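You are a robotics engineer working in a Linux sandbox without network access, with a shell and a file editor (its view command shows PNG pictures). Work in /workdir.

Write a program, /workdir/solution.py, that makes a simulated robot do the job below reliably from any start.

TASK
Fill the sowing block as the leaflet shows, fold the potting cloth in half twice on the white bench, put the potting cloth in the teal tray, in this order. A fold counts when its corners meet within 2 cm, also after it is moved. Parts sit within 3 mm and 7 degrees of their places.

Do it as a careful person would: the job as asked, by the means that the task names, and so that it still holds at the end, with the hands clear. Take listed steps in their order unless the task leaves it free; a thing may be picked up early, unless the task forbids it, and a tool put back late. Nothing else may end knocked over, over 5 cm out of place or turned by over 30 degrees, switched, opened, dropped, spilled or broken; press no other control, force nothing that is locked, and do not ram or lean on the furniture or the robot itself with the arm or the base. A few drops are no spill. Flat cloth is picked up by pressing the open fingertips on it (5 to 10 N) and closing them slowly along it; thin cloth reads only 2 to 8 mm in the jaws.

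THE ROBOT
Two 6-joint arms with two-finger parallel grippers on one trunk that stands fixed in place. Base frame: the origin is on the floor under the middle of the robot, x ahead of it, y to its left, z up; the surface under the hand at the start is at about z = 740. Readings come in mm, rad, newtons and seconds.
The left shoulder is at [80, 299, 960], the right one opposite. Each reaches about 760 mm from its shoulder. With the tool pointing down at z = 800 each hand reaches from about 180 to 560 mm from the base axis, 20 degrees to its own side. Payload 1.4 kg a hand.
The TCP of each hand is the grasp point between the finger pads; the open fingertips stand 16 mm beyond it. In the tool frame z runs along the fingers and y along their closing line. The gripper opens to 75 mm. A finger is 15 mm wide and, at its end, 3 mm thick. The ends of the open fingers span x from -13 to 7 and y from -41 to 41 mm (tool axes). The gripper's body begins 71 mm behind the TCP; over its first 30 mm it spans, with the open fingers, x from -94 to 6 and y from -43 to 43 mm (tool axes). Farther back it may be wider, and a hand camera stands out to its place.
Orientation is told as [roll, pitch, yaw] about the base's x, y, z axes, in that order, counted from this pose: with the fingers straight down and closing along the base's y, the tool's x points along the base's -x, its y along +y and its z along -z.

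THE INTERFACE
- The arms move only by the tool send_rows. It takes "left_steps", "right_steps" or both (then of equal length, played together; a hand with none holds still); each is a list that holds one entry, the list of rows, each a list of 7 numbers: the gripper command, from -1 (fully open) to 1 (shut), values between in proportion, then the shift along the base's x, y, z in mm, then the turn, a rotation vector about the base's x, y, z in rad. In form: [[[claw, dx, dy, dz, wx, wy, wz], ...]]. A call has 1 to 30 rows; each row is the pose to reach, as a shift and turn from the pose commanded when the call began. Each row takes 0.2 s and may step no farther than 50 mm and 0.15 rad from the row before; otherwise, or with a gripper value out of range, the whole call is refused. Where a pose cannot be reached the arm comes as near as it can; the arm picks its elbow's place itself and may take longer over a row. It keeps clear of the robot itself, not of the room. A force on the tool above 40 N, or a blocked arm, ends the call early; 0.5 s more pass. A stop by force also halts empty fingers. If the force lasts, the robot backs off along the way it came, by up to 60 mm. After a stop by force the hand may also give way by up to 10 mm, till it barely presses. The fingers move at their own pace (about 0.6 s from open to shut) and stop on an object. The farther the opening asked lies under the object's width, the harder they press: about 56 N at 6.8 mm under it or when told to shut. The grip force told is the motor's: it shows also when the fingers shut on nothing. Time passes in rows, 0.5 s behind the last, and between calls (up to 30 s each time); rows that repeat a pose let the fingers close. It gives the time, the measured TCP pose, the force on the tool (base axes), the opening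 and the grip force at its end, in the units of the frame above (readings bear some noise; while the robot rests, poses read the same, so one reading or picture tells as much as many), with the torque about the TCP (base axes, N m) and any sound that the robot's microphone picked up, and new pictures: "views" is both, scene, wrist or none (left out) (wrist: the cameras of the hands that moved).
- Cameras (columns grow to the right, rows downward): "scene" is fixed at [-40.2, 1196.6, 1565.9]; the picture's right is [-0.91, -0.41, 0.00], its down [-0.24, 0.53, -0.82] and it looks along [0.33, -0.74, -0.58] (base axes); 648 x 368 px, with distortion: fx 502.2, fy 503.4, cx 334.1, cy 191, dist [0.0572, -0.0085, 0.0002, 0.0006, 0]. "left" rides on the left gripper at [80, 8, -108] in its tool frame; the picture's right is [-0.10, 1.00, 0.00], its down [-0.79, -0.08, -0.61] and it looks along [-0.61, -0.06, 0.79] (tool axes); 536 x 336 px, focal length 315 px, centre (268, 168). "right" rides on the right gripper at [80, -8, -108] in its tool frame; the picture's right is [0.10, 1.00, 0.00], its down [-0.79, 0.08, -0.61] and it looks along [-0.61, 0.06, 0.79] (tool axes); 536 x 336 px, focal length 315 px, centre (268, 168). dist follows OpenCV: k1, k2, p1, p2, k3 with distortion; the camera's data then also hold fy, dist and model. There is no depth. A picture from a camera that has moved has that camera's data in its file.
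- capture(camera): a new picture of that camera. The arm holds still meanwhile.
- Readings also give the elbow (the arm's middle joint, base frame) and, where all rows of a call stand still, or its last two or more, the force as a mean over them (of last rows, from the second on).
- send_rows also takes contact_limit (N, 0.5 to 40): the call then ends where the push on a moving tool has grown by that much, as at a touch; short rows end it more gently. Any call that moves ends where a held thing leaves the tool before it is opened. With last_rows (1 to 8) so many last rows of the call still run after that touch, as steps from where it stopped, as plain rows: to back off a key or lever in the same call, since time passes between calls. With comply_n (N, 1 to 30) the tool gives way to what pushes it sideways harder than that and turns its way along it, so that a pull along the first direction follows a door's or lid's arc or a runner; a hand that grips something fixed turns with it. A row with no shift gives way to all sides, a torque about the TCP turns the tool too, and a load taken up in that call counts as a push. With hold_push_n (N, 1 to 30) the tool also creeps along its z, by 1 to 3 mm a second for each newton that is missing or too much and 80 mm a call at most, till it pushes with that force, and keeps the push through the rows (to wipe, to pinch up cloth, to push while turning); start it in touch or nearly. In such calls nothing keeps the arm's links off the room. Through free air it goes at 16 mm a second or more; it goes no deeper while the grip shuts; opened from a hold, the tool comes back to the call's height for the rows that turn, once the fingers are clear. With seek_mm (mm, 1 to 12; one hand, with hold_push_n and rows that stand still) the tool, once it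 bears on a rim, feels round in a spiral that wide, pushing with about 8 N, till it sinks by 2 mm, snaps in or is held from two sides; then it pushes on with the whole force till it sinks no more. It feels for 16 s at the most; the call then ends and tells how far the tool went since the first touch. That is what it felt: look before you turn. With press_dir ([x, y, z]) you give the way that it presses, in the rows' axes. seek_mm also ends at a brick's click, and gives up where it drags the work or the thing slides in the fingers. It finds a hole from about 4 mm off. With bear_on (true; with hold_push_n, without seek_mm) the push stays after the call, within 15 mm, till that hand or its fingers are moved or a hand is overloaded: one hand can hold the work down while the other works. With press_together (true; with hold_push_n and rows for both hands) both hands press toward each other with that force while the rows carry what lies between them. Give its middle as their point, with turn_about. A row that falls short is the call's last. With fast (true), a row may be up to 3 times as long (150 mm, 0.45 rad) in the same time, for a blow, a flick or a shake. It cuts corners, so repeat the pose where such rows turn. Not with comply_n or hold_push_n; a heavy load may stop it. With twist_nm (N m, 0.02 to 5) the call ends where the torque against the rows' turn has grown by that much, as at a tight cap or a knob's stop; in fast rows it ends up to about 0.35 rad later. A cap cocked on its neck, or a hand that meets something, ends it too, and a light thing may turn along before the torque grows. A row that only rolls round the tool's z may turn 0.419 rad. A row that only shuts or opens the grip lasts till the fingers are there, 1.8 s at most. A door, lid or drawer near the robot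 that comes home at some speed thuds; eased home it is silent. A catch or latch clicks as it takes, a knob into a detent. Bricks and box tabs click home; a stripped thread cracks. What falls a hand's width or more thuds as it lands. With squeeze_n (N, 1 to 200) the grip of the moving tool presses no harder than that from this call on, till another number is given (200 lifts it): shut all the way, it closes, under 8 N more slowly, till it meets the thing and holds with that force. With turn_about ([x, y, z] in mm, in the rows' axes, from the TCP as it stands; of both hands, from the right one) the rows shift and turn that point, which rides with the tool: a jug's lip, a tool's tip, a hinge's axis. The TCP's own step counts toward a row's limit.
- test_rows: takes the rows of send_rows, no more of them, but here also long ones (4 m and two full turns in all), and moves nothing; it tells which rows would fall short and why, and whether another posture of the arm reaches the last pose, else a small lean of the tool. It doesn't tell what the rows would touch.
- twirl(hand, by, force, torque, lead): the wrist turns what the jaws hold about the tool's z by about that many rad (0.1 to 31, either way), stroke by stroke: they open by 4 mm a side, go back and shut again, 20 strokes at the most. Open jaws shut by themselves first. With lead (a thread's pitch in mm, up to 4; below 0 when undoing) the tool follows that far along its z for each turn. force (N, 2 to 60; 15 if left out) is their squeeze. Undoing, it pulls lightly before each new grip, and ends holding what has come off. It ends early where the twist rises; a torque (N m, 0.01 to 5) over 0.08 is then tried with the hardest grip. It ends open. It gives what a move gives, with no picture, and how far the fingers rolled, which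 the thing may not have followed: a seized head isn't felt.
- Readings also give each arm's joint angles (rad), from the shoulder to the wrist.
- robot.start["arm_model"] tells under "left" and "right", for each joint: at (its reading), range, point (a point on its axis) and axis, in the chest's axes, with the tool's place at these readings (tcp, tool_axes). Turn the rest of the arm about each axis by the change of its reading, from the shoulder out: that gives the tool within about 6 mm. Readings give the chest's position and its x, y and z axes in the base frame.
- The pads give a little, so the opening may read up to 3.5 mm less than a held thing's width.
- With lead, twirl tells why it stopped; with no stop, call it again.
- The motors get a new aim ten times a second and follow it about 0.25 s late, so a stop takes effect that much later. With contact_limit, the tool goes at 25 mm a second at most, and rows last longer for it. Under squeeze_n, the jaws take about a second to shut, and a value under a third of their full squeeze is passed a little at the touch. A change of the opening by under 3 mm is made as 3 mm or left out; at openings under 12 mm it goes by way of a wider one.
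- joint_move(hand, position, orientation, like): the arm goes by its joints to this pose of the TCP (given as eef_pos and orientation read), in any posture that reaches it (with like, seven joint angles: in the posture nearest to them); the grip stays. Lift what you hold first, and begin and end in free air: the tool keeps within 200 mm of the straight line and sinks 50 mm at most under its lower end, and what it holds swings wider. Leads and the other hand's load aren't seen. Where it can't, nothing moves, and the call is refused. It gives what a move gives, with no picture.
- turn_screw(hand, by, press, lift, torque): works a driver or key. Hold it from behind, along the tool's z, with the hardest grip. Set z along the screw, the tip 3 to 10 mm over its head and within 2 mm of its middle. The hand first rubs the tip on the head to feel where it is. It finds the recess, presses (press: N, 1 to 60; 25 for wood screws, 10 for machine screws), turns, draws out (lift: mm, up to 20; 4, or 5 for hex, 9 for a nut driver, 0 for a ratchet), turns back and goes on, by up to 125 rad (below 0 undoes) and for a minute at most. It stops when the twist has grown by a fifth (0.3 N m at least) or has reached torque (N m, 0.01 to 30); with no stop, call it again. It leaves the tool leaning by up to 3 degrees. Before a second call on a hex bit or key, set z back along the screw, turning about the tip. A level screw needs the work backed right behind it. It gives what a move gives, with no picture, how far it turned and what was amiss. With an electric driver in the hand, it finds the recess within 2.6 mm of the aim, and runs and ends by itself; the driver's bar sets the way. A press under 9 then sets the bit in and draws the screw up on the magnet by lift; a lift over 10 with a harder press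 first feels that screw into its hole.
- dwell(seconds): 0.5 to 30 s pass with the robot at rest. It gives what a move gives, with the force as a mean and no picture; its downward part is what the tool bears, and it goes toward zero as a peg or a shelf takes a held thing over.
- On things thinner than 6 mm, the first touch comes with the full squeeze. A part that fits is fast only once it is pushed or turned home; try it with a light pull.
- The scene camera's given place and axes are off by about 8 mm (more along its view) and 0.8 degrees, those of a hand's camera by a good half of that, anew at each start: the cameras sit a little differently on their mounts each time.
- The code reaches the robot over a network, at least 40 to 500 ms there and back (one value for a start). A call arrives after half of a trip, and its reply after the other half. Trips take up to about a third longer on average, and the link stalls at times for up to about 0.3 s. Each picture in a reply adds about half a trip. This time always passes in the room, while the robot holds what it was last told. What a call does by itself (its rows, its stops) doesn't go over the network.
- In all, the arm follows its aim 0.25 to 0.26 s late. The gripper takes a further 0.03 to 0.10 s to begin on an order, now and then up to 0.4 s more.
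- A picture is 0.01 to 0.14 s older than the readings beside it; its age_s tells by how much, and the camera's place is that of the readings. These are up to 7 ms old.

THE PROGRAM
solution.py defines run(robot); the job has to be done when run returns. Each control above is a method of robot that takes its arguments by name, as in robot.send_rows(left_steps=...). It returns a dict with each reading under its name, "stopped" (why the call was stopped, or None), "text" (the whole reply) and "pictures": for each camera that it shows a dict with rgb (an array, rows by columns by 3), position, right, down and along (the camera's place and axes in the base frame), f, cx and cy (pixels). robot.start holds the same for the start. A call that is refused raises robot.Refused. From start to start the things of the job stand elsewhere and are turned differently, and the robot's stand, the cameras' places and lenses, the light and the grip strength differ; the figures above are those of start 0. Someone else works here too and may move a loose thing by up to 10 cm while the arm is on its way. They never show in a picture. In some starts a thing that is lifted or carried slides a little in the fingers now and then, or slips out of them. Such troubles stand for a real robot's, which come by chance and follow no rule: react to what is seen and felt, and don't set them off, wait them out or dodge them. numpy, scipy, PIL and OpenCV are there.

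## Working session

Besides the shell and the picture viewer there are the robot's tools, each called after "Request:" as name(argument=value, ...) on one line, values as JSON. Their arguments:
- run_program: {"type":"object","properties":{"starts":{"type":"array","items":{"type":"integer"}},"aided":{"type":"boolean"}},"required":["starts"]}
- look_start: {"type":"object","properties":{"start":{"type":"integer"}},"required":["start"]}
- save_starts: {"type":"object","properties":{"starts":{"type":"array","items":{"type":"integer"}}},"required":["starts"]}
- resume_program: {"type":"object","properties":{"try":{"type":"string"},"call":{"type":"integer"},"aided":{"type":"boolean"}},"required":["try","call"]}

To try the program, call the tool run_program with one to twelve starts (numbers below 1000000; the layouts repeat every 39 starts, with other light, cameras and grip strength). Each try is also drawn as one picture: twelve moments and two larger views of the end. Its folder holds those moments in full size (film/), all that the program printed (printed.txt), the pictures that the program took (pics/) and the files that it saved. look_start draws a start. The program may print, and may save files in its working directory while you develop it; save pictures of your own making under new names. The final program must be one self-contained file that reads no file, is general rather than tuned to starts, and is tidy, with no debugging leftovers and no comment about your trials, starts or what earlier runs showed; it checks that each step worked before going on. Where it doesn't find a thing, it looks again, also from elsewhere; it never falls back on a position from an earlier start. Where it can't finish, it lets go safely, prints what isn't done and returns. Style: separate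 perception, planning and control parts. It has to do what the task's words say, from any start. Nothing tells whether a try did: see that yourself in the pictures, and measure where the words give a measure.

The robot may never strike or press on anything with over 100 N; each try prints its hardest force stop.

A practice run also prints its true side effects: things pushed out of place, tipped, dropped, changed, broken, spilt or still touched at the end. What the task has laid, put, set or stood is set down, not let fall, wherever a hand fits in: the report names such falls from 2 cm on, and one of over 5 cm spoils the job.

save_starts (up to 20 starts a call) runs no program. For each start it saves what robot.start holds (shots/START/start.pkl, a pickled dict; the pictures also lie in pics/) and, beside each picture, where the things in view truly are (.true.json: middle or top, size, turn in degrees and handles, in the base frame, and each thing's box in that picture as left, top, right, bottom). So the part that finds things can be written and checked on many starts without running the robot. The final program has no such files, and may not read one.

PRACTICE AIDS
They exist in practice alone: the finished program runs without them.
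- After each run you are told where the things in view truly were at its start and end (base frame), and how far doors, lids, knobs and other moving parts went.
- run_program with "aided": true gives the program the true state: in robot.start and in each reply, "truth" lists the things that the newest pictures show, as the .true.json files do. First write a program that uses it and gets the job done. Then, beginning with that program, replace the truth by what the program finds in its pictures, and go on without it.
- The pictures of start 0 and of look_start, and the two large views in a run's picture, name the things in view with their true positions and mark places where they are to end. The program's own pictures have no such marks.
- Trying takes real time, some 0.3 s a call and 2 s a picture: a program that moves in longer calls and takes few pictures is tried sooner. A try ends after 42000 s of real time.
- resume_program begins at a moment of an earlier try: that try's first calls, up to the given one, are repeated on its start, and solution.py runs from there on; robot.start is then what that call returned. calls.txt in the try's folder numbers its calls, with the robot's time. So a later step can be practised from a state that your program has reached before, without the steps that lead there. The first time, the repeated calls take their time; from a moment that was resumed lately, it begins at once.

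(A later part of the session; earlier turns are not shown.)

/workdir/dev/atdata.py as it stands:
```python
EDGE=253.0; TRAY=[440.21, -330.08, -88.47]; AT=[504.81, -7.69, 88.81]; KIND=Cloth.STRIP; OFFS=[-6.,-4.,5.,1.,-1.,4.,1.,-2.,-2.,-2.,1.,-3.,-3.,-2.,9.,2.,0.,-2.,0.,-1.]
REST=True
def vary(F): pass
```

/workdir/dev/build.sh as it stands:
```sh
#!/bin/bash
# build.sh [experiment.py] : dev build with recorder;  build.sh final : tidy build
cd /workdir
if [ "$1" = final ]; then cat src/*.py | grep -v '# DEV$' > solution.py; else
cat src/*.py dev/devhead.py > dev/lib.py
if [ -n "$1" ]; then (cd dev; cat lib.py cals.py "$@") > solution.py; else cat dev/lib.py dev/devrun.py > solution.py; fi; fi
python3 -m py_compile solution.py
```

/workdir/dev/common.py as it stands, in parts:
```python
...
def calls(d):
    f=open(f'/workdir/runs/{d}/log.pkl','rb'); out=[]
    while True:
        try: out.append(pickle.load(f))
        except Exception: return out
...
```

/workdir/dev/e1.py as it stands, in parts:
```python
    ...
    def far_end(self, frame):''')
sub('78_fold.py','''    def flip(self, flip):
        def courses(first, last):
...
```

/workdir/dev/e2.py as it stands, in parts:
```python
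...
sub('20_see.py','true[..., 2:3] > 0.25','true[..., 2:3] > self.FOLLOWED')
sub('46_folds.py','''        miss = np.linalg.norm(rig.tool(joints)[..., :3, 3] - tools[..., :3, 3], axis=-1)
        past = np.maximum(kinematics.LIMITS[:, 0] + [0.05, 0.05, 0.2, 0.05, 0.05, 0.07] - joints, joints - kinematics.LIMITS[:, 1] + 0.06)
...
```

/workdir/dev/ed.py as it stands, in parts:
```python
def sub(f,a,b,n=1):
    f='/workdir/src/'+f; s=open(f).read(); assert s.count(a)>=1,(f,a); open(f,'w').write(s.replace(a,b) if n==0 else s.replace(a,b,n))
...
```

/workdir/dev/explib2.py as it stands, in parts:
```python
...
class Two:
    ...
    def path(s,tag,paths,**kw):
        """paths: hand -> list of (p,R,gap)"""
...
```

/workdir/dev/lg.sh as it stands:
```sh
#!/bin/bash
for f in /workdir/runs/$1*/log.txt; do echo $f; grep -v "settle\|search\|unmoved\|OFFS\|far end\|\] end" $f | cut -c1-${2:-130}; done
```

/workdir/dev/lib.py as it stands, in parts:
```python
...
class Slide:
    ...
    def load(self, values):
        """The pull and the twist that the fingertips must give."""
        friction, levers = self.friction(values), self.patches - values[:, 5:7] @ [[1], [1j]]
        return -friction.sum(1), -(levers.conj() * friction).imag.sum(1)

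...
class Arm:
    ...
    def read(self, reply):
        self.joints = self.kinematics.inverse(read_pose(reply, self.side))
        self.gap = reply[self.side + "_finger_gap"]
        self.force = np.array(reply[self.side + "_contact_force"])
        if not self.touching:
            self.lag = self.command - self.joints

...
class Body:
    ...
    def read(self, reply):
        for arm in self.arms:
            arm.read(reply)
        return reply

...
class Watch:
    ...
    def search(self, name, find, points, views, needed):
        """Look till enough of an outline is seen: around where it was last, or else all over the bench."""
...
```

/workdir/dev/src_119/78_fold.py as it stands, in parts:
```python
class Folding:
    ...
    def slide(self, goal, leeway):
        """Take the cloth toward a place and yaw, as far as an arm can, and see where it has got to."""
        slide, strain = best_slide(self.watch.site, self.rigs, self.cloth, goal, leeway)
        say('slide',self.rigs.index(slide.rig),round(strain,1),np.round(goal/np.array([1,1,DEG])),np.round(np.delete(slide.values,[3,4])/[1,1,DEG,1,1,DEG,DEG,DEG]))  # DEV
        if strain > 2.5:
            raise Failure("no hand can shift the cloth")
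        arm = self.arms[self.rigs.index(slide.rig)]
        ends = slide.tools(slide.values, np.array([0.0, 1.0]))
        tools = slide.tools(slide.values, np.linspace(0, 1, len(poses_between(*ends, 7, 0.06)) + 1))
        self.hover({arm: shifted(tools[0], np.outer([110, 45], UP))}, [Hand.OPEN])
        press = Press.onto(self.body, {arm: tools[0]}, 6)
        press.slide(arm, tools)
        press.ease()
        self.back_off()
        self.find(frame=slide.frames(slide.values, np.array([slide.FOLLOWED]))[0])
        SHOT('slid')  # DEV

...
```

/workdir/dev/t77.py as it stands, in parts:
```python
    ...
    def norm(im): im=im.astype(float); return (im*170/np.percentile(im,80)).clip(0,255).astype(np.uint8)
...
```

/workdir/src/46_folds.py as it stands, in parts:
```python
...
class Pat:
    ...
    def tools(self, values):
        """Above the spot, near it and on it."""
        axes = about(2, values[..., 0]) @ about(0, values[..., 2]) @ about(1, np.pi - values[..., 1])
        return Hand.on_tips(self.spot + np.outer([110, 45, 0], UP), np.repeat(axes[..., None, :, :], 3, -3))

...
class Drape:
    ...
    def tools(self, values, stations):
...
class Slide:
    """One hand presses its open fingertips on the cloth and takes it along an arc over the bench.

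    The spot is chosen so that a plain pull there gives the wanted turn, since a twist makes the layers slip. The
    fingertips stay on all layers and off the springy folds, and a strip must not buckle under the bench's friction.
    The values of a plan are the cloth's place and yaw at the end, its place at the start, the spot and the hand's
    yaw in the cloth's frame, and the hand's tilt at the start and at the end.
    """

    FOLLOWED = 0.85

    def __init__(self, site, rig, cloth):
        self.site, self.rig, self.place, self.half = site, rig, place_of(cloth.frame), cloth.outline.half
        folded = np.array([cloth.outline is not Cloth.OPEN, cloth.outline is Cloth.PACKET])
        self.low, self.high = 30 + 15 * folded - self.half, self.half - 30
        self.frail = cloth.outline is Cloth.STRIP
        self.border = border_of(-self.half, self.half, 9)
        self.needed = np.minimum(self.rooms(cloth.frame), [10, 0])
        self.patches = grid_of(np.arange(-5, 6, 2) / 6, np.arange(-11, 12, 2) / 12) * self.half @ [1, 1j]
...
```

```bash
cd /workdir && cat src/64_press.py src/28_seecloth.py; grep -n "class Cloth" -A48 src/10_things.py; cat dev/u17.py
```

```text
class Press:
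    """Fingertips that bear on cloth with a set force, from tool poses on it."""

    NARROW, SQUEEZE = 18.0, 7.0

    def __init__(self, body, tools, force):
        self.body, self.force = body, force
        self.joints = {arm: arm.rig.joints_for(tool) for arm, tool in tools.items()}
        self.bear(force, rest=2)

    @classmethod
    def onto(cls, body, tools, force):
        """Come straight down to the tool poses first."""
        above = {arm: shifted(tool, 10 * UP) for arm, tool in tools.items()}
        body.follow_all({arm: [tool] for arm, tool in above.items()}, 10, rest=1)
        for arm, tool in above.items():
            body.settle(arm, tool, Hand.TIP * UP, 1.0, 4)
        body.follow_all({arm: [tool] for arm, tool in tools.items()}, 6, touching=True)
        return cls(body, tools, force)

    def bear(self, force, gaps=None, rest=0):
        ways = {arm: np.linspace(arm.wanted, joints + arm.bearing(joints, force), 6)[1:] for arm, joints in self.joints.items()}
        self.body.play(ways, gaps, rest, touching=True)

    def drag(self, arm, tools):
        way = arm.rig.joints_for(tools)
        done = self.body.play({arm: way + arm.bearing(way, self.force)}, rest=2, touching=True)
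        self.joints[arm] = way[-1] if done else arm.joints
        return done

    def slide(self, arm, tools):
        """Take the cloth along through closely spaced tool poses, and on by what the friction has held the soft arm back."""
        if self.drag(arm, tools):
            short = (apply(tools[-1], Hand.TIP * UP) - apply(arm.pose, Hand.TIP * UP)) * [1, 1, 0]
            say('  short',short)  # DEV
            self.drag(arm, shifted(tools[-1], np.outer([0.3, 0.6, 0.9], np.clip(short, -20, 20))))

    def close(self, courses, gaps):
        """Bring the fingers slowly to new gaps; courses give each arm's tool poses for a list of gaps.

        The cloth shifts in the fingers as it buckles, which may end a call; then they go on.
        """
        for _ in range(4):
            count = max(1, int(max(abs(arm.opening - gap) for arm, gap in gaps.items()) / 4))
            ways = {arm: arm.rig.joints_for(courses[arm](np.linspace(arm.opening, gap, count + 1)[1:])) for arm, gap in gaps.items()}
            done = self.body.play({arm: way + arm.bearing(way, self.force) for arm, way in ways.items()}, gaps, 3, True, squeeze_n=200)
            self.joints.update({arm: arm.rig.joints_for(courses[arm]([gap if done else arm.gap]))[0] for arm, gap in gaps.items()})
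            if done:
                break
            self.bear(self.force, {arm: arm.gap for arm in gaps}, rest=1)

    def pinch_up(self):
        """Push up a ridge between the fingers, stop pressing and shut them gently.

        Cloth that is still pinned under a fingertip would jump out of the shutting jaws and throw up a wrinkle.
        """
        standing = {arm: lambda gaps, tool=arm.rig.tool(joints): np.tile(tool, (len(gaps), 1, 1)) for arm, joints in self.joints.items()}
        self.close(standing, dict.fromkeys(self.joints, self.NARROW))
        self.ease()
        for _ in range(3):
            if self.body.play({arm: arm.wanted[None] for arm in self.joints}, dict.fromkeys(self.joints, 0.0), 3, True, squeeze_n=self.SQUEEZE):
                break
        say('  pinch',[a.gap for a in self.joints])  # DEV

    def pinch(self, courses):
        """Shut the fingers on the cloth's hems and stop pressing."""
        self.close(courses, dict.fromkeys(courses, 0.0))
        say('  pinch',[a.gap for a in courses])  # DEV
        self.ease()

    def ease(self):
        """Stop pressing, and stay over the spot where friction has held the fingertips."""
        for arm, joints in self.joints.items():
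            tool = arm.rig.tool(joints)
            self.joints[arm] = arm.rig.joints_for(shifted(tool, (apply(arm.pose, Hand.TIP * UP) - apply(tool, Hand.TIP * UP)) * [1, 1, 0]))
        self.bear(0.0)


# ======================================================================================================
# Perception: the bench from above, the cloth and the tray
# ======================================================================================================

class Chart:
    """Pictures laid onto a level plane: how much each spot looks like cloth, like the tray and like the bare bench.

    sights are pairs of a view and a mask of its usable pixels. Close and steep rays count most.
    """

    CELL = 2.0
    SPOTS = grid_of(np.arange(120, 860, CELL), np.arange(-720, 360, CELL)).reshape(370, 540, 2)

    def __init__(self, sights, height):
        spots = np.dstack([self.SPOTS, np.full(self.SPOTS.shape[:2], height)])
        total, weight = 0.0, 1e-12
        for view, usable in sights:
            pixels, rays = view.project(spots), view.camera[:3, 3] - spots
            share = (sample(usable, pixels) > 0.99) * (300 / np.linalg.norm(rays, axis=2))**6 * unit(rays)[..., 2]**12
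            colours = np.dstack([soft(view.red, 0.05, 0.38), soft(-view.red, 0.1, 0.4),
                                 soft(np.hypot(view.red, view.blue), 0.16, 0.08) * soft(view.light, 0.2, 0.35)])
            total, weight = total + share[..., None] * sample(colours, pixels), weight + share
        self.cloth, self.teal, self.bare = cv2.split((total / weight[..., None]).astype(np.float32))
        self.seen = (weight > 1e-7).astype(np.float32)

    def at(self, layer, points):
        return sample(layer, ((points[..., :2] - self.SPOTS[0, 0]) / self.CELL)[..., ::-1])

    def largest(self, mask):
        """The places of the mask's largest patch."""
        count, labels, stats, _ = cv2.connectedComponentsWithStats(cv2.morphologyEx(mask.astype(np.uint8), cv2.MORPH_OPEN, np.ones((3, 3))))
        return self.SPOTS[labels == 1 + stats[1:, cv2.CC_STAT_AREA].argmax()] if count > 1 else np.zeros((0, 2))

    def borders(self, layer, points, normals, reach=30):
        """How far out along its normal from each point the layer ends; not a number where that is not seen."""
        steps = np.arange(-reach, reach) + 0.5
        across = np.cross(normals, UP)[:, None, None] * np.array([-4, 0, 4])[:, None, None]
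        lines = points[:, None, None] + normals[:, None, None] * steps[:, None] + across
        values, seen = self.at(layer, lines).mean(1), self.at(self.seen, lines).min(1) > 0.99
        first = ((values < 0.5) | ~seen).argmax(1)
        near = np.abs(np.arange(len(steps)) + 0.5 - first[:, None]) < 4
        offsets = first - 4 + (values * near).sum(1) - reach
        return np.where((first >= 4) & (seen | ~near).all(1), offsets, np.nan)

    def fit(self, layer, outline, frame):
        """Move a level frame till the outline lies on the layer's border."""
        slopes = np.c_[outline.normals[:, :2], np.cross(outline.points, outline.normals)[:, 2] / 100]
        for reach in (50, 40, 30):
            offsets = self.borders(layer, apply(frame, outline.points), outline.normals @ frame[:3, :3].T, reach)
            known = ~np.isnan(offsets)
            step = least_squares(lambda step: np.r_[slopes[known] @ step - offsets[known], step / 20], np.zeros(3), loss="soft_l1", f_scale=2).x
            frame = frame @ pose_of([*step[:2], 0], about(2, step[2] / 100))
        return Trace(outline, frame, offsets - slopes @ step)

    def find(self, layer, outline, edge, yaw=None):
        """The outline fitted to the layer's largest patch on the bench, turned about as given or else as fits best."""
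        places = self.largest((layer > 0.7) & (self.SPOTS[..., 0] > edge))
        if len(places) * self.CELL**2 < 6000:
            return None
        middle, _, angle = cv2.minAreaRect(places.astype(np.float32))
        yaws = angle * DEG + np.arange(4) * np.pi / 2
        if yaw is not None:
            yaws = [yaws[np.abs(wrap(yaws - yaw)).argmin()]]
        return min((self.fit(layer, outline, frame_at(middle, turn)) for turn in yaws), key=lambda trace: trace.misfit)

    def front_edge(self):
        """The x of the bench's front edge, as far as the robot's trunk leaves it in sight."""
        band = np.abs(self.SPOTS[0, :, 1] + 150) < 350
        bare, seen = (layer[:, band].sum(1) for layer in (self.bare, self.seen * (1 - self.teal)))
        gain = np.cumsum(0.35 * seen - bare)[self.SPOTS[:, 0, 0] < 400]
        return max(self.SPOTS[gain.argmax(), 0, 0], TRUNK_HALF[0])


@dataclass
class Trace:
    """An outline where it was seen, with how far the border lies outside each of its stations."""

    outline: Outline
    frame: np.ndarray
    offsets: np.ndarray

    @property
    def seen(self):
        return np.mean(~np.isnan(self.offsets))

    @property
    def misfit(self):
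        return np.mean(np.minimum(np.nan_to_num(np.abs(self.offsets), nan=10), 20))

    @property
    def stagger(self):
        """How far the layers of folded cloth are shifted along the fold, told by its length on the side of the corners."""
        sides = np.nan_to_num(self.offsets).reshape(4, 5)
        return abs((sides[1] + sides[3, ::-1])[:3].max())

    @property
    def points(self):
        return apply(self.frame, self.outline.points + self.outline.normals * np.nan_to_num(self.offsets)[:, None])
128:class Cloth:
129-    """The potting cloth with its wavy hem: open, folded once and folded twice. The last fold lies at -x of its frame.
130-
131-    The line that halves the open cloth runs along the y of the frame MIDDLE.
132-    """
133-
134-    TOP = BENCH + 1
135-    OPEN = Outline([171, 162], [[1, 0, 7, 2, 1], [-5, -12, -8, -7, 0], [1, -10, -6, -6, 2], [-1, -1, 8, 5, 5]])
136-    MIDDLE = pose_of([0.5, 0, 0], about(2, -0.9 * DEG))
137-    STRIP = Outline([84, 162], height=20)
138-    PACKET = Outline([81, 85], height=30)
139-    END = Outline([30, 84], sides=(0, 1, 3))
140-
141-
142-class Tray:
143-    """The teal tray. Its frame lies on the bench under its middle."""
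144-
145-    INNER = np.array([107.0, 117.0])
146-    OUTER = Outline(INNER + 4)
147-    FLOOR, RIM = BENCH + 4, BENCH + 25
148-
149-
150-def frame_at(position, yaw):
151-    """A level pose on the open cloth's top."""
152-    position = np.asarray(position, float)
153-    return pose_of(np.concatenate([position[..., :2], np.full(position.shape[:-1] + (1,), Cloth.TOP)], -1), about(2, yaw))
154-
155-
156-def place_of(frame):
157-    """The x, y and yaw of a level frame."""
158-    return np.r_[frame[:2, 3], heading(frame[:3, 0])]
"""u17.py RUNS: fold state, number of hauls, end state"""
import re,sys,glob,numpy as np
def rel(line):
    D=np.array([p.split(',') for p in line.split('|')[1].split()],float); return D
for r in sys.argv[1:]:
  for d in sorted(glob.glob(f'/workdir/runs/{r}_start*')):
    try: log=open(d+'/log.txt').read()
    except: continue
    f=re.findall(r'RESULT P fold (\d+) at[^\n]*',log); F=re.findall(r'RESULT P fold[^\n]*',log)
    if not F: continue
    D=rel(F[0]); n=len(re.findall('SHOT-? beak',log)); top=re.findall(r'SHOT fold[^\n]*top (\d+)',log)[-1]
    P=re.findall(r'RESULT P (?:slid|fold)[^\n]*',log.split('SHOT beak')[0]); S=rel(P[-1])
    T=re.findall(r'RESULT P tray[^\n]*',log); e=re.findall(r'SHOT patted \d+ (\S+ \S+ \S+ \S+)',log)
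    s=lambda D:' '.join('%3d,%3d'%tuple(D[i]-D[1]) for i in (0,3,2))
    m=''
    if e:
        C=np.array([c.split(',') for c in e[0].split()],float); m='%d'%max(np.linalg.norm(a-b) for a in C for b in C)
    print(d[14:].replace('start',''),'top',top,'c1x %d'%D[1,0],s(D),'|',s(S),'| n',n,'|',s(rel(T[-1])) if T else '','|',m)
```

```bash
cd /workdir/dev && cat > u20.py <<'E'
"""u20.py RUNS: every packet slide: turn asked, got, spot, change of c0"""
import re,sys,glob,numpy as np
def rel(line):
    D=np.array([p.split(',') for p in line.split('|')[1].split()],float); return D-D[1]
rows=[]
for r in sys.argv[1:]:
  for d in sorted(glob.glob(f'/workdir/runs/{r}_start*')):
    try: L=open(d+'/log.txt').read().split('\n')
    except: continue
    prev=None;sl=None;sh=''
    for l in L:
        if '] slide' in l: sl=l
        if ' short ' in l: sh=l
        m=re.search(r'RESULT P (fold|slid|tray) \d+ at (\S+) (\S+) (\S+)',l)
        if m:
            if m.group(1)=='slid' and prev is not None:
                v=np.array(re.findall(r'\[([^\[\]]*)\]',sl)[-1].split(),float); p=np.array(m.groups()[1:],float)
                dd=rel(l)-prev[1]
                rows.append((np.linalg.norm(dd[0]),'%s arm %s from %4d %4d %4d ask %4d %4d %4d lag %3d spot %3d %3d yaw %4d tilt %3d %3d c0 %3d,%3d c3 %3d,%3d'%(d[14:].replace('start',''),sl.split('slide')[1].split()[0],*prev[0],*(v[:3]-prev[0]),v[2]-p[2],*v[3:],*dd[0],*dd[3])))
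            prev=(np.array(m.groups()[1:],float),rel(l))
rows.sort(reverse=True)
print(len(rows),np.round(np.percentile([r[0] for r in rows],[25,50,75,90,95])))
for r in rows[:22]: print(r[1])
print()
for r in rows[-8:]: print(r[1])
E
python3 u20.py 095 096 100 117 119 120
```

```text
74 [1. 1. 3. 6. 8.]
120_348 arm 1 from  352  -90  -18 ask  -42  -74  114 lag  14 spot -36  16 yaw    1 tilt   4   5 c0 -23, 17 c3  -6,  6
096_117 arm 1 from  356 -164  -24 ask  -50   25  146 lag 191 spot  51  16 yaw    0 tilt   2   3 c0 -15, -9 c3 -14,-24
096_117 arm 1 from  432 -120   -7 ask -115  -24  128 lag 145 spot  14  45 yaw  -74 tilt   0   0 c0   3, 16 c3  -5, 19
095_75 arm 1 from  355  -90  -20 ask  -43  -71  115 lag   8 spot  -8  29 yaw  -47 tilt   2  -1 c0  -6,  6 c3  -1,  0
120_336 arm 0 from  400  -53  -12 ask  -12  -27  103 lag   3 spot   3  54 yaw  -88 tilt   8   8 c0  -4,  6 c3  -1,  1
095_77 arm 1 from  423  -40  -10 ask  155  -96   97 lag   1 spot   1 -28 yaw  -72 tilt  -1  25 c0   6,  3 c3  -1, -1
096_119 arm 1 from  423  -65   -2 ask   56  -29  113 lag  11 spot -36  -1 yaw    0 tilt   6   6 c0  -5,  4 c3  -1,  0
095_76 arm 1 from  386  -96   -2 ask   11  -91  116 lag  10 spot -33  16 yaw   -5 tilt   5   5 c0  -5,  4 c3  -1, -1
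095_41 arm 1 from  412  -63   -4 ask   73  -25  110 lag   6 spot -25  -3 yaw  -17 tilt   9   9 c0  -6,  2 c3  -1,  0
120_343 arm 1 from  414  -70    7 ask  -44  -72  105 lag  12 spot   2  47 yaw  -77 tilt  10  10 c0  -3,  4 c3   0,  0
120_341 arm 1 from  407  -51   -3 ask   76  -78  109 lag   2 spot -36   9 yaw    0 tilt   6   6 c0  -3,  4 c3   0,  0
119_320 arm 1 from  407  -51  -10 ask  104  -41  105 lag   5 spot -36  -1 yaw    0 tilt   5  15 c0  -4,  3 c3  -1,  0
117_288 arm 0 from  348 -117  -11 ask  175  -15   77 lag   7 spot  12 -25 yaw  -84 tilt  21  48 c0  -3, -3 c3  -1, -1
100_180 arm 1 from  392  -40  -10 ask    7  -42  100 lag   2 spot -36  16 yaw    0 tilt   0   0 c0  -3,  3 c3   0, -1
117_287 arm 1 from  393  -89   -4 ask  -16  -56  107 lag  37 spot   0  43 yaw  -71 tilt   5   5 c0  -1,  4 c3   0,  1
117_293 arm 1 from  409  -30    4 ask   27  -42   88 lag   0 spot -36  16 yaw    0 tilt   0   0 c0  -2,  3 c3   0,  1
117_274 arm 1 from  343 -130   -9 ask   83  -75  112 lag   3 spot -36   0 yaw    0 tilt   5   5 c0  -2,  3 c3  -1,  0
095_88 arm 1 from  412  -55    5 ask  152 -102   90 lag   4 spot -23  -4 yaw  -20 tilt   0  20 c0  -3,  2 c3   1,  1
096_126 arm 1 from  417  -85   -8 ask  114   -4   90 lag   3 spot  -5 -18 yaw  -54 tilt  10  17 c0  -3,  1 c3  -2,  0
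096_151 arm 1 from  387 -109   -9 ask   36  -77  111 lag   5 spot -36  16 yaw    0 tilt   2   2 c0  -3,  0 c3  -1, -1
096_135 arm 1 from  472 -197   80 ask   26   13   -6 lag   1 spot  25  -4 yaw  -22 tilt   4   4 c0   3,  0 c3   0,  1
120_345 arm 1 from  393  -56   -5 ask   11  -82   92 lag   0 spot -36  16 yaw    0 tilt   0   0 c0  -2,  2 c3   0,  2

117_287 arm 1 from  394 -166   66 ask  -10   42   36 lag   1 spot  12 -39 yaw  -92 tilt   8   8 c0   0,  0 c3   0, -1
117_282 arm 1 from  397  -68   -5 ask  136  -19   87 lag  18 spot  -4 -18 yaw   55 tilt   6 -11 c0   0,  0 c3  -1,  0
117_278 arm 1 from  586 -149   70 ask    5   -5    3 lag   1 spot -30  17 yaw   -9 tilt  18  20 c0   0,  0 c3   0,  0
100_177 arm 1 from  409  -48   -3 ask  192  -61   65 lag   1 spot  -4 -19 yaw  -56 tilt   1  29 c0   0,  0 c3  -1,  0
100_157 arm 1 from  338  -83   -7 ask   82 -120  111 lag   4 spot -36  -1 yaw    0 tilt   0   0 c0   0,  0 c3   0,  0
096_126 arm 1 from  519  -99   79 ask   24    7   -1 lag   0 spot  13 -17 yaw  -55 tilt  16  21 c0   0,  0 c3   0,  1
096_117 arm 1 from  323 -130  -69 ask   -3  -13  188 lag -29 spot -31  16 yaw  188 tilt   3   3 c0   0,  0 c3  -1, -1
095_66 arm 0 from  405  -58    3 ask   93   39   72 lag   2 spot  12 -39 yaw  -88 tilt  22  29 c0   0,  0 c3   1,  0
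```

```bash
cd /workdir && ls runs/120_start348 | head -20; ls shots | head -50 | tr '\n' ' '; ls shots/36 shots/36/pics; python3 -c "
import json,glob
for f in glob.glob('shots/36/pics/*scene*.true.json'):
    for t in json.load(open(f)) if isinstance(json.load(open(f)),list) else json.load(open(f)).get('things',[]): print(str(t)[:200])
"; cat dev/u16.py
```

```text
cal.pkl
calls.txt
film
film.png
log.pkl
log.txt
m0097_part.jpg
m0100_part.jpg
m0105_held.jpg
m0109_block.jpg
m0109_held.jpg
m0113_block.jpg
m0113_held.jpg
m0121_part.jpg
m0126_part.jpg
m0130_part.jpg
m0135_held.jpg
m0139_block.jpg
m0139_held.jpg
m0143_block.jpg
0 1 10 11 12 13 133 14 15 16 17 172 18 19 2 20 21 211 22 23 24 25 250 26 27 28 29 3 30 31 32 33 34 35 36 37 38 4 41 5 55 6 66 68 69 7 8 9 94 shots/36:
pics
start.pkl

shots/36/pics:
000_left.json
000_left.png
000_left.true.json
000_right.json
000_right.png
000_right.true.json
000_scene.json
000_scene.png
000_scene.true.json
{'name': 'sowing block', 'centre': [524.0, 271.0, 754.0], 'size': [256.0, 116.0, 28.0], 'yaw': -84.0, 'tilt': 0, 'foot_top_z': [740.0, 768.0], 'box': [238, 178, 307, 242]}
{'name': 'red seed tube', 'centre': [383.0, 399.0, 769.0], 'size': [24.0, 24.0, 58.0], 'yaw': -159.0, 'tilt': 0, 'foot_top_z': [740.0, 798.0], 'box': [277, 238, 287, 254]}
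{'name': 'yellow seed tube', 'centre': [320.0, 288.0, 769.0], 'size': [24.0, 24.0, 58.0], 'yaw': 5.0, 'tilt': 0, 'foot_top_z': [740.0, 798.0], 'box': [314, 225, 323, 241]}
{'name': 'blue seed tube', 'centre': [409.0, 105.0, 769.0], 'size': [24.0, 24.0, 58.0], 'yaw': -79.0, 'tilt': 0, 'foot_top_z': [740.0, 798.0], 'box': [324, 182, 331, 198]}
{'name': 'purple seed tube', 'centre': [233.0, 201.0, 769.0], 'size': [24.0, 24.0, 58.0], 'yaw': 11.0, 'tilt': 0, 'foot_top_z': [740.0, 798.0], 'box': [351, 219, 359, 235]}
{'name': 'soil tamper', 'centre': [316.0, 351.0, 775.0], 'size': [36.0, 36.0, 71.0], 'yaw': -52.0, 'tilt': 0, 'foot_top_z': [740.0, 811.0], 'box': [303, 236, 314, 256]}
{'name': 'dust blower', 'centre': [383.0, 463.0, 782.0], 'size': [36.0, 34.0, 85.0], 'yaw': -12.0, 'tilt': 0, 'foot_top_z': [740.0, 825.0], 'box': [263, 249, 275, 269]}
{'name': 'leaf brush', 'centre': [327.0, 168.0, 781.0], 'size': [28.0, 28.0, 83.0], 'yaw': 36.0, 'tilt': 0, 'foot_top_z': [740.0, 823.0], 'box': [332, 198, 341, 218]}
{'name': 'dropper bottle', 'centre': [381.0, 204.0, 780.0], 'size': [29.0, 29.0, 80.0], 'yaw': 161.0, 'tilt': 0, 'foot_top_z': [740.0, 820.0], 'box': [314, 199, 323, 218]}
{'name': 'seedling dibber', 'centre': [255.0, 285.0, 784.0], 'size': [24.0, 24.0, 88.0], 'yaw': -66.0, 'tilt': 0, 'foot_top_z': [740.0, 828.0], 'box': [332, 229, 339, 249]}
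{'name': 'potting cloth', 'centre': [371.0, -94.0, 741.0], 'corners': [[209.0, -263.0, 741.0], [551.0, -241.0, 741.0], [524.0, 82.0, 741.0], [182.0, 59.0, 742.0]], 'top_z': 743.0, 'own_corners': [[182
{'name': 'white bench', 'top': [498.0, -50.0, 740.0], 'size': [1290.0, 690.0], 'yaw': -90.0}
{'name': 'teal tray', 'top': [344.0, -428.0, 744.0], 'size': [214.0, 234.0], 'yaw': -83.0}
"""u16.py RUN_N call ... : the last wrist picture(s) at or before calls"""
from common import *; import sys
ims=[]
for a in sys.argv[1:]:
    run,*ns=a.split(':'); L=calls(run.replace('_','_start'))
    for n in map(int,ns):
        for i in range(n,0,-1):
            if L[i][0]=='capture':
                s=L[i][1]['camera']; ims.append(label(cv2.resize(np.ascontiguousarray(L[i][2]['pictures'][s]['rgb']),(536,336)),f'{run} {i}')); break
save('a.png',grid(ims,3))
```

```bash
cd /workdir/dev && python3 u16.py 120_348:597:600:613:627:630:644 && sed -n 610,625p ../runs/120_start348/calls.txt | cut -c1-170
```

```text
610 1070.0 s dwell
611 1070.2 s capture
612 1078.9 s send_rows
613 1080.6 s send_rows
614 1081.7 s dwell
615 1081.9 s capture
616 1083.8 s send_rows
617 1084.9 s send_rows
618 1087.0 s send_rows
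619 1093.7 s send_rows
620 1095.8 s send_rows
621 1097.5 s send_rows
622 1099.2 s send_rows
623 1101.5 s send_rows
624 1103.7 s send_rows
625 1104.9 s dwell
```

View /workdir/view/a.png

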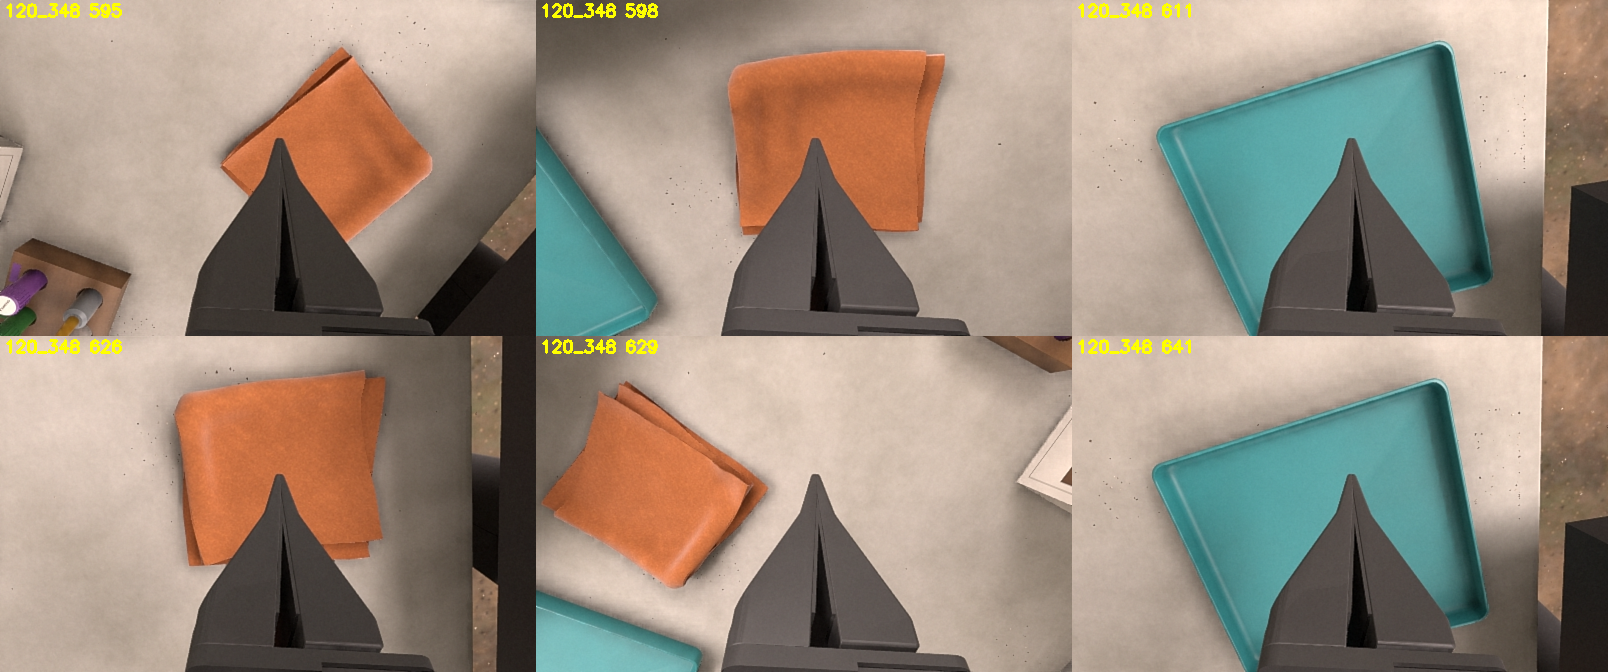

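```bash
cd /workdir/dev && cat p1.py; cat cw.py; cat mkat.py; cat ed.py; grep -n "def bearing" -A12 ../src/60_control.py
```

```text
def run(robot):
    F=setup(robot); T=F.robot.T; F.workplace.places={}; L,R=F.arms; B=F.body
    F.watch.edge=EDGE; F.watch.tray=Trace(Tray.OUTER,frame_at(TRAY,TRAY[2]*DEG),np.zeros(20))
    F.cloth=Trace(KIND,frame_at(AT,AT[2]*DEG),np.array(OFFS)); vary(F)
    try:
        if KIND is Cloth.STRIP: F.fold_again()
        if REST: F.put_away()
    except Exception: say('RESULT FAILED',traceback.format_exc()[-300:]); SHOT('end')
FARM={16:(309.1,319.4),55:(306.4,332.4),94:(301.1,256.2),133:(279.7,277.1),172:(293.9,264.8),211:(303.7,253.7),250:(324.6,272.0)}
ints=lambda a:' '.join('%d'%round(v) if v==v else '-' for v in np.ravel(a))
def setup(robot):
    global SHOT
    robot,W=begin(robot); F=Folding(W); T=robot.T; F.robot=robot
    F.number=next((k for k,v in FARM.items() if np.abs(np.array(robot.start['left_eef_pos'][:2])-v).max()<1.5),W.number)
    W.places={p:pose_of([*T[p.name]['centre'][:2],BENCH]) for p in PARTS if p.name in T}; init=Site.__init__
    def site(s,*a):
        init(s,*a); s.boxes['block']=(s.boxes['block'][0],np.r_[Block.HALF,15]); s.boxes.update({p.name:(P,np.array([16,16,80])) for p,P in W.places.items() if P[1,3]<260})
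    Site.__init__=site
    def shot(tag):
        W.body.read(robot.dwell(seconds=.5)); robot.capture(camera='scene'); t=T['potting cloth']; C=np.array(t['own_corners']); n=_CLOCK[0]
        if tag in('gathered','pinched','hang','laid','gripped','in','beak','under','over','press','push'):
            for a in W.body.arms: robot.capture(camera=a.side)
        say('SHOT',tag,n,' '.join('%d,%d,%d'%tuple(c-[0,0,740]) for c in C),'top',int(t['top_z']-740),'g',W.left.gap,W.right.gap)
        if tag in('start','slid','fold','tray'):
            c=F.cloth; D=apply(np.linalg.inv(c.frame),C)[:,:2]; kind={Cloth.OPEN:'O',Cloth.STRIP:'S',Cloth.PACKET:'P'}[c.outline]
            d=lambda i,j:np.linalg.norm(C[i]-C[j]); sp=0 if kind=='O' else max(d(0,3),d(1,2)) if kind=='S' else max(d(i,j) for i in range(4) for j in range(4))
            say('RESULT',kind,tag,round(sp),'at',ints(place_of(c.frame)/[1,1,DEG]),'|',' '.join('%d,%d'%tuple(np.round(p)) for p in D)); say('OFFS',kind,' | '.join(map(ints,c.offsets.reshape(4,5))))
    SHOT=shot; return F
def run(robot):
    F=setup(robot); v=dict(V.get(F.number,{})); say('RESULT',v); vary(F,v)
    try: F.fold_once(); F.fold_again(); F.put_away()
    except Exception: say('RESULT FAILED',traceback.format_exc()[-300:]); SHOT('end')
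"""mkat.py 096_126 call: state of the cloth at that call -> atdata.py"""
import sys,re,pickle
run,n=sys.argv[1].split('_'); call=int(sys.argv[2])
log=''.join(l for l in open(f'/workdir/runs/{run}_start{n}/log.txt') if re.match(r'\[\d+ ',l) and int(l[1:].split()[0])<=call+1 and ('SHOT' not in l))
g=lambda w:[float(x) for x in re.findall(rf'search {w} \(array\(\[(.*?)\]',log)[-1].split(',')]
k,o=re.findall(r'OFFS (\w) (.*)',log)[-1]
open('atdata.py','w').write(f"EDGE={max(160,pickle.load(open('layouts.pkl','rb'))[int(n)%39]['edge'])}; TRAY={g('teal tray')}; AT={g('potting cloth')}; KIND=Cloth.{dict(S='STRIP',P='PACKET',O='OPEN')[k]}; OFFS=[{','.join('np.nan' if x=='-' else x+'.' for x in o.replace('|','').split())}]\nREST=True\ndef vary(F): pass\n")
def sub(f,a,b,n=1):
    f='/workdir/src/'+f; s=open(f).read(); assert s.count(a)>=1,(f,a); open(f,'w').write(s.replace(a,b) if n==0 else s.replace(a,b,n))
def between(f,a,b,new):
    """replace from the start of a up to (not including) b; b None = end"""
    f='/workdir/src/'+f; s=open(f).read(); i=s.index(a); j=len(s) if b is None else s.index(b,i+1); open(f,'w').write(s[:i]+new+s[j:])
51:    def bearing(self, joints, force):
52-        """How far the soft joints must be led past their values for the fingertips to press down with a force."""
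53-        def height(values):
54-            return apply(self.kinematics.forward(values), Hand.TIP * UP)[..., 2]
55-
56-        return force * (height(joints)[..., None] - height(joints[..., None, :] + 1e-4 * np.eye(6))) / 1e-4 / self.STIFFNESS
57-
58-    def rows(self, commands, gaps):
59-        origin = self.kinematics.forward(self.command)
60-        return [[float(np.clip(1 - 2 * gap / Hand.OPEN, -1, 1)), *map(float, twist_between(origin, pose))]
61-                for pose, gap in zip(self.kinematics.forward(commands), gaps)]
62-
63-
```

```bash
cd /workdir/dev && cat > e.py <<'E'
from ed import *
sub('46_folds.py',"    FOLLOWED = 0.85\n","    FORCE, FOLLOWED = 6.0, 0.85\n")
sub('78_fold.py',"{arm: tools[0]}, 6)","{arm: tools[0]}, slide.FORCE)")
E
PYTHONPATH=. python3 e.py; python3 mkres.py 120_348; python3 mkat.py 120_348 601; cat > var.py <<'E'
class Stop(Exception): pass
def vary(F):
    Slide.FORCE=12.
    def haul(h): raise Stop()
    F.haul=haul
E
./build.sh resdata.py atdata.py var.py cw.py p1.py && echo ok; python3 - <<'E'
from common import *
L=calls('120_start348')
for n in range(616,623):
    r=L[n][2]; print(n,np.round(r['right_eef_pos']),np.round(np.degrees(r['right_orientation']),1),np.round(r['right_contact_force'],1),np.round(r['right_moment'],2))
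E
```

```text
ok
616 [322. -60. 767.] [  0.9  -4.7 -12.1] [-0.5 -0.4  0.7] [-0.04 -0.01 -0.01]
617 [321. -59. 761.] [  0.6  -4.4 -11.6] [-2.3 -1.5  4.6] [ 0.06 -0.06 -0.02]
618 [320. -59. 760.] [  0.3  -4.1 -11.5] [-0.4  0.  10. ] [ 0.21 -0.02 -0.02]
619 [ 287. -163.  760.] [-1.  -8.1 85.5] [-2.4  1.9  9. ] [-0.02 -0.03 -0.02]
620 [ 298. -185.  760.] [ -0.8  -7.6 102.3] [-2.2  2.5 10.8] [ 0.02 -0.12 -0.05]
621 [ 302. -193.  760.] [ -1.1  -8.  102.5] [-0.4  3.1 10.3] [-0.03  0.03 -0.01]
622 [ 302. -190.  761.] [ -1.2  -5.7 102.3] [-1.2  0.1  3.2] [0.02 0.04 0.  ]
```

Request:
resume_program(try="120_start348", call=601, aided=true)

```text
start 348: the program ran to its end; ended at 1135 s after 46 calls; force stops 0; side effects: none; picture: runs/121_start348/film.png
truly, at the start (base frame, mm): sowing block middle [524.0, 271.0, 754.0], turned -84.0 degrees; red seed tube middle [383.0, 399.0, 769.0], turned -159.0 degrees; yellow seed tube middle [320.0, 288.0, 769.0], turned 5.0 degrees; blue seed tube middle [409.0, 105.0, 769.0], turned -79.0 degrees; green seed tube middle [193.0, 143.0, 769.0], turned 104.0 degrees; purple seed tube middle [233.0, 201.0, 769.0], turned 11.0 degrees; soil tamper middle [316.0, 351.0, 775.0], turned -52.0 degrees; dust blower middle [383.0, 463.0, 782.0], turned -12.0 degrees; leaf brush middle [327.0, 168.0, 781.0], turned 36.0 degrees; dropper bottle middle [381.0, 204.0, 780.0], turned 161.0 degrees; seedling dibber middle [255.0, 285.0, 784.0], turned -66.0 degrees; potting cloth middle [371.0, -94.0, 741.0], its own corners [[182.0, 59.0, 742.0], [209.0, -263.0, 741.0], [551.0, -241.0, 741.0], [524.0, 82.0, 741.0]], 100% lying open; white bench top [498.0, -50.0, 740.0], turned -90.0 degrees; sowing leaflet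 middle [720.0, 267.0, 873.0], turned -87.0 degrees
truly, at the end (base frame, mm): sowing block middle [524.0, 271.0, 754.0], turned -84.0 degrees; red seed tube middle [544.0, 376.0, 779.0], turned -115.0 degrees; yellow seed tube middle [549.0, 326.0, 779.0], turned 111.0 degrees; blue seed tube middle [554.0, 275.0, 779.0], turned -53.0 degrees; green seed tube middle [559.0, 223.0, 779.0], turned 54.0 degrees; soil tamper middle [484.0, 370.0, 785.0], turned -23.0 degrees; dust blower middle [489.0, 319.0, 792.0], turned -36.0 degrees; leaf brush middle [494.0, 268.0, 791.0], turned -24.0 degrees; dropper bottle middle [500.0, 217.0, 790.0], turned 87.0 degrees; potting cloth middle [325.0, -148.0, 745.0], its own corners [[248.0, -75.0, 755.0], [266.0, -58.0, 741.0], [265.0, -54.0, 743.0], [266.0, -57.0, 753.0]], 27% lying open; white bench top [498.0, -50.0, 740.0], turned -90.0 degrees; teal tray top [344.0, -428.0, 744.0], turned -83.0 degrees; teal tray middle [344.0, -428.0, 752.0], turned -83.0 degrees
```

```bash
cd /workdir/dev && ./lg.sh 121 | grep -v "search\|OFFS" | cut -c1-170 | head; python3 - <<'E'
from common import *
L=calls('121_start348')
for n in range(1,len(L)):
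    if L[n][0]!='send_rows': continue
    r=L[n][2]
    if 'right_eef_pos' in r and r['right_eef_pos'][2]<775: print(n,len(L[n][1]['right_steps'][0]),np.round(r['right_eef_pos']),np.round(np.degrees(r['right_orientation']),1),np.round(r['right_contact_force'],1),np.round(r['right_moment'],2))
E
ls ../runs/121_start348/film
```

```text
/workdir/runs/121_start348/log.txt
[10 1071s] haul 12.5 [352, -90, -18, 5, -15, 8, 48, 84, 53]
[10 1071s] slide 1 0.1 [ 313. -155.   95.] [ 312. -163.   95.  -35.   16.   -1.    3.    5.]
[20 1096s]   short [  3.08 -19.76  -0.  ]
[35 1118s] SHOT slid 35 248,-75,15 266,-58,1 265,-54,3 266,-57,13 top 30 g 30.4 0.0
[35 1118s] RESULT P slid 30 at 325 -151 76 | 55,93 76,79 80,81 77,79
[44 1133s] haul 0.8 [325, -151, 76, 3, 3, -1, 1, 37, 20]
[44 1133s] RESULT FAILED ^^^^^^^^^^^^^^
  File "solution.py", line 2580, in persist
    if step(attempt):
15 5 [321. -59. 766.] [  0.3  -4.2 -14.2] [0.  0.5 0.3] [-0.03  0.06 -0.01]
16 2 [322. -60. 766.] [  0.1  -4.4 -14.1] [-1.4 -1.2  0.4] [-0.02  0.01  0.01]
17 2 [322. -59. 761.] [  0.3  -4.3 -13.6] [-2.9 -3.7  5.7] [0.06 0.03 0.02]
18 7 [322. -60. 759.] [  0.3  -3.9 -13.7] [-0.3 -1.1 13.9] [ 0.29 -0.05  0.  ]
19 30 [ 292. -156.  760.] [ -1.2 -10.1  85.3] [-1.2  3.6 15.2] [0.01 0.04 0.01]
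20 6 [ 299. -174.  760.] [-1.3 -9.8 99.3] [-1.5  4.8 15.6] [-0.06  0.18 -0.05]
21 5 [ 304. -190.  760.] [-1.5 -9.9 99.3] [-1.2  5.2 15.6] [-0.07  0.35 -0.1 ]
22 5 [ 304. -187.  762.] [-2.1 -5.1 99.1] [ 0.  -1.7  3.2] [0.01 0.06 0.08]
00_0s.png
01_38s.png
02_73s.png
03_111s.png
04_197s.png
05_278s.png
06_436s.png
07_598s.png
08_777s.png
09_920s.png
10_1078s.png
11_1135s.png
```

```bash
cd /workdir/dev && sed -i 's/FORCE=12./FORCE=2./' var.py && ./build.sh resdata.py atdata.py var.py cw.py p1.py && echo ok; cat > u21.py <<'E'
from common import *; import sys,glob,os
L=calls(os.path.basename(glob.glob(f'/workdir/runs/{sys.argv[1]}*')[0])); s=(sys.argv[2:]or['right'])[0]
for n in range(1,len(L)):
    if L[n][0]!='send_rows' or s+'_steps' not in L[n][1]: continue
    r=L[n][2]
    if r[s+'_eef_pos'][2]<775: print(n,len(L[n][1][s+'_steps'][0]),np.round(r[s+'_eef_pos']),np.round(np.degrees(r[s+'_orientation']),1),np.round(r[s+'_contact_force'],1),np.round(r[s+'_moment'],2))
E
```

```text
ok
```

Request:
resume_program(try="120_start348", call=601, aided=true)

```text
start 348: the program ran to its end; ended at 1137 s after 46 calls; force stops 0; side effects: none; picture: runs/122_start348/film.png
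truly, at the start (base frame, mm): sowing block middle [524.0, 271.0, 754.0], turned -84.0 degrees; red seed tube middle [383.0, 399.0, 769.0], turned -159.0 degrees; yellow seed tube middle [320.0, 288.0, 769.0], turned 5.0 degrees; blue seed tube middle [409.0, 105.0, 769.0], turned -79.0 degrees; green seed tube middle [193.0, 143.0, 769.0], turned 104.0 degrees; purple seed tube middle [233.0, 201.0, 769.0], turned 11.0 degrees; soil tamper middle [316.0, 351.0, 775.0], turned -52.0 degrees; dust blower middle [383.0, 463.0, 782.0], turned -12.0 degrees; leaf brush middle [327.0, 168.0, 781.0], turned 36.0 degrees; dropper bottle middle [381.0, 204.0, 780.0], turned 161.0 degrees; seedling dibber middle [255.0, 285.0, 784.0], turned -66.0 degrees; potting cloth middle [371.0, -94.0, 741.0], its own corners [[182.0, 59.0, 742.0], [209.0, -263.0, 741.0], [551.0, -241.0, 741.0], [524.0, 82.0, 741.0]], 100% lying open; white bench top [498.0, -50.0, 740.0], turned -90.0 degrees; sowing leaflet middle [720.0, 267.0, 873.0], turned -87.0 degrees
truly, at the end (base frame, mm): sowing block middle [524.0, 271.0, 754.0], turned -84.0 degrees; red seed tube middle [544.0, 376.0, 779.0], turned -115.0 degrees; yellow seed tube middle [549.0, 326.0, 779.0], turned 111.0 degrees; green seed tube middle [559.0, 223.0, 779.0], turned 54.0 degrees; soil tamper middle [484.0, 370.0, 785.0], turned -23.0 degrees; dust blower middle [489.0, 319.0, 792.0], turned -36.0 degrees; potting cloth middle [317.0, -154.0, 745.0], its own corners [[240.0, -80.0, 755.0], [239.0, -80.0, 741.0], [237.0, -76.0, 743.0], [243.0, -73.0, 753.0]], 27% lying open; white bench top [498.0, -50.0, 740.0], turned -90.0 degrees; teal tray top [344.0, -428.0, 744.0], turned -83.0 degrees; teal tray middle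 [344.0, -428.0, 752.0], turned -83.0 degrees
```

```bash
cd /workdir/dev && ./lg.sh 122 | grep "RESULT P\|short" | cut -c1-170 | head; python3 u21.py 122
```

```text
[21 1098s]   short [ 2.05 -7.77 -0.  ]
[35 1120s] RESULT P slid 14 at 315 -157 86 | 71,80 71,81 75,83 79,78
15 5 [321. -59. 766.] [  0.6  -4.1 -13.9] [ 0.8 -0.1 -0.2] [-0.02  0.04  0.01]
16 2 [321. -60. 766.] [  0.5  -4.  -13.9] [ 0.  -0.3  0.8] [ 0.01 -0.01 -0.01]
17 2 [322. -59. 766.] [  0.5  -4.5 -13.9] [ 0.4 -0.1  0.6] [-0.02 -0.01 -0.04]
18 2 [322. -59. 761.] [  0.5  -4.3 -13.6] [-2.  -2.7  4.7] [ 0.11 -0.1  -0.07]
19 7 [322. -59. 761.] [  0.6  -4.2 -13.5] [-0.1  0.1  6.1] [ 0.1  -0.02 -0.02]
20 30 [ 291. -169.  761.] [-1.3 -7.  85.3] [-0.2  2.4  5.2] [-0.01  0.17 -0.09]
21 6 [ 300. -186.  761.] [-1.2 -6.4 98.8] [-0.1  2.4  6. ] [-0.03  0.18 -0.06]
22 5 [ 303. -193.  761.] [-1.4 -6.4 99. ] [-0.3  3.2  6. ] [-0.07  0.19 -0.07]
23 5 [ 302. -190.  761.] [-1.4 -5.2 99.1] [-0.6 -1.2  4.1] [0.01 0.09 0.04]
```

```bash
cd /workdir/dev && sed -i 's/FORCE=2./FORCE=-2./' var.py && ./build.sh resdata.py atdata.py var.py cw.py p1.py && echo ok
```

```text
ok
```

Request:
resume_program(try="120_start348", call=601, aided=true)

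```text
start 348: the program ran to its end; ended at 1136 s after 46 calls; force stops 0; side effects: none; picture: runs/123_start348/film.png
truly, at the start (base frame, mm): sowing block middle [524.0, 271.0, 754.0], turned -84.0 degrees; red seed tube middle [383.0, 399.0, 769.0], turned -159.0 degrees; yellow seed tube middle [320.0, 288.0, 769.0], turned 5.0 degrees; blue seed tube middle [409.0, 105.0, 769.0], turned -79.0 degrees; green seed tube middle [193.0, 143.0, 769.0], turned 104.0 degrees; purple seed tube middle [233.0, 201.0, 769.0], turned 11.0 degrees; soil tamper middle [316.0, 351.0, 775.0], turned -52.0 degrees; dust blower middle [383.0, 463.0, 782.0], turned -12.0 degrees; leaf brush middle [327.0, 168.0, 781.0], turned 36.0 degrees; dropper bottle middle [381.0, 204.0, 780.0], turned 161.0 degrees; seedling dibber middle [255.0, 285.0, 784.0], turned -66.0 degrees; potting cloth middle [371.0, -94.0, 741.0], its own corners [[182.0, 59.0, 742.0], [209.0, -263.0, 741.0], [551.0, -241.0, 741.0], [524.0, 82.0, 741.0]], 100% lying open; white bench top [498.0, -50.0, 740.0], turned -90.0 degrees; sowing leaflet middle [720.0, 267.0, 873.0], turned -87.0 degrees
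truly, at the end (base frame, mm): sowing block middle [524.0, 271.0, 754.0], turned -84.0 degrees; red seed tube middle [544.0, 376.0, 779.0], turned -115.0 degrees; yellow seed tube middle [549.0, 326.0, 779.0], turned 111.0 degrees; green seed tube middle [559.0, 223.0, 779.0], turned 54.0 degrees; soil tamper middle [484.0, 370.0, 785.0], turned -23.0 degrees; dust blower middle [489.0, 319.0, 792.0], turned -36.0 degrees; potting cloth middle [319.0, -156.0, 745.0], its own corners [[244.0, -79.0, 755.0], [241.0, -81.0, 741.0], [239.0, -77.0, 743.0], [245.0, -74.0, 753.0]], 26% lying open; white bench top [498.0, -50.0, 740.0], turned -90.0 degrees; teal tray top [344.0, -428.0, 744.0], turned -83.0 degrees; teal tray middle [344.0, -428.0, 752.0], turned -83.0 degrees
```

```bash
cd /workdir/dev && ./lg.sh 123 | grep "RESULT P\|short" | cut -c1-170 | head; python3 u21.py 123
```

```text
[20 1096s]   short [-2.49 -4.9  -0.  ]
[35 1119s] RESULT P slid 14 at 317 -158 86 | 74,78 72,81 76,84 79,78
15 5 [320. -59. 766.] [  0.2  -4.2 -13.2] [0.  0.6 0.3] [-0.03  0.06 -0.01]
16 2 [321. -59. 766.] [  0.2  -4.2 -13.2] [-1.4 -1.6  0.2] [-0.02 -0.04  0.  ]
17 2 [321. -58. 761.] [  0.4  -4.1 -13.1] [1.3 0.6 3.6] [ 0.05 -0.05  0.05]
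18 7 [324. -57. 762.] [  1.   -4.4 -13.1] [0.1 0.4 0.1] [0.01 0.02 0.01]
19 30 [ 293. -171.  762.] [-2.1 -6.3 85.9] [1.3 2.8 2.2] [ 0.04  0.2  -0.09]
20 6 [ 304. -189.  762.] [-2.4 -5.5 99.3] [0.2 0.7 3.5] [ 0.03  0.13 -0.08]
21 5 [ 305. -192.  762.] [-2.6 -5.5 99.4] [1.8 2.1 4.3] [-0.03  0.21 -0.09]
22 5 [ 305. -190.  761.] [-1.8 -4.8 99.3] [-0.9 -0.5  5.6] [-0.01  0.22 -0.06]
```

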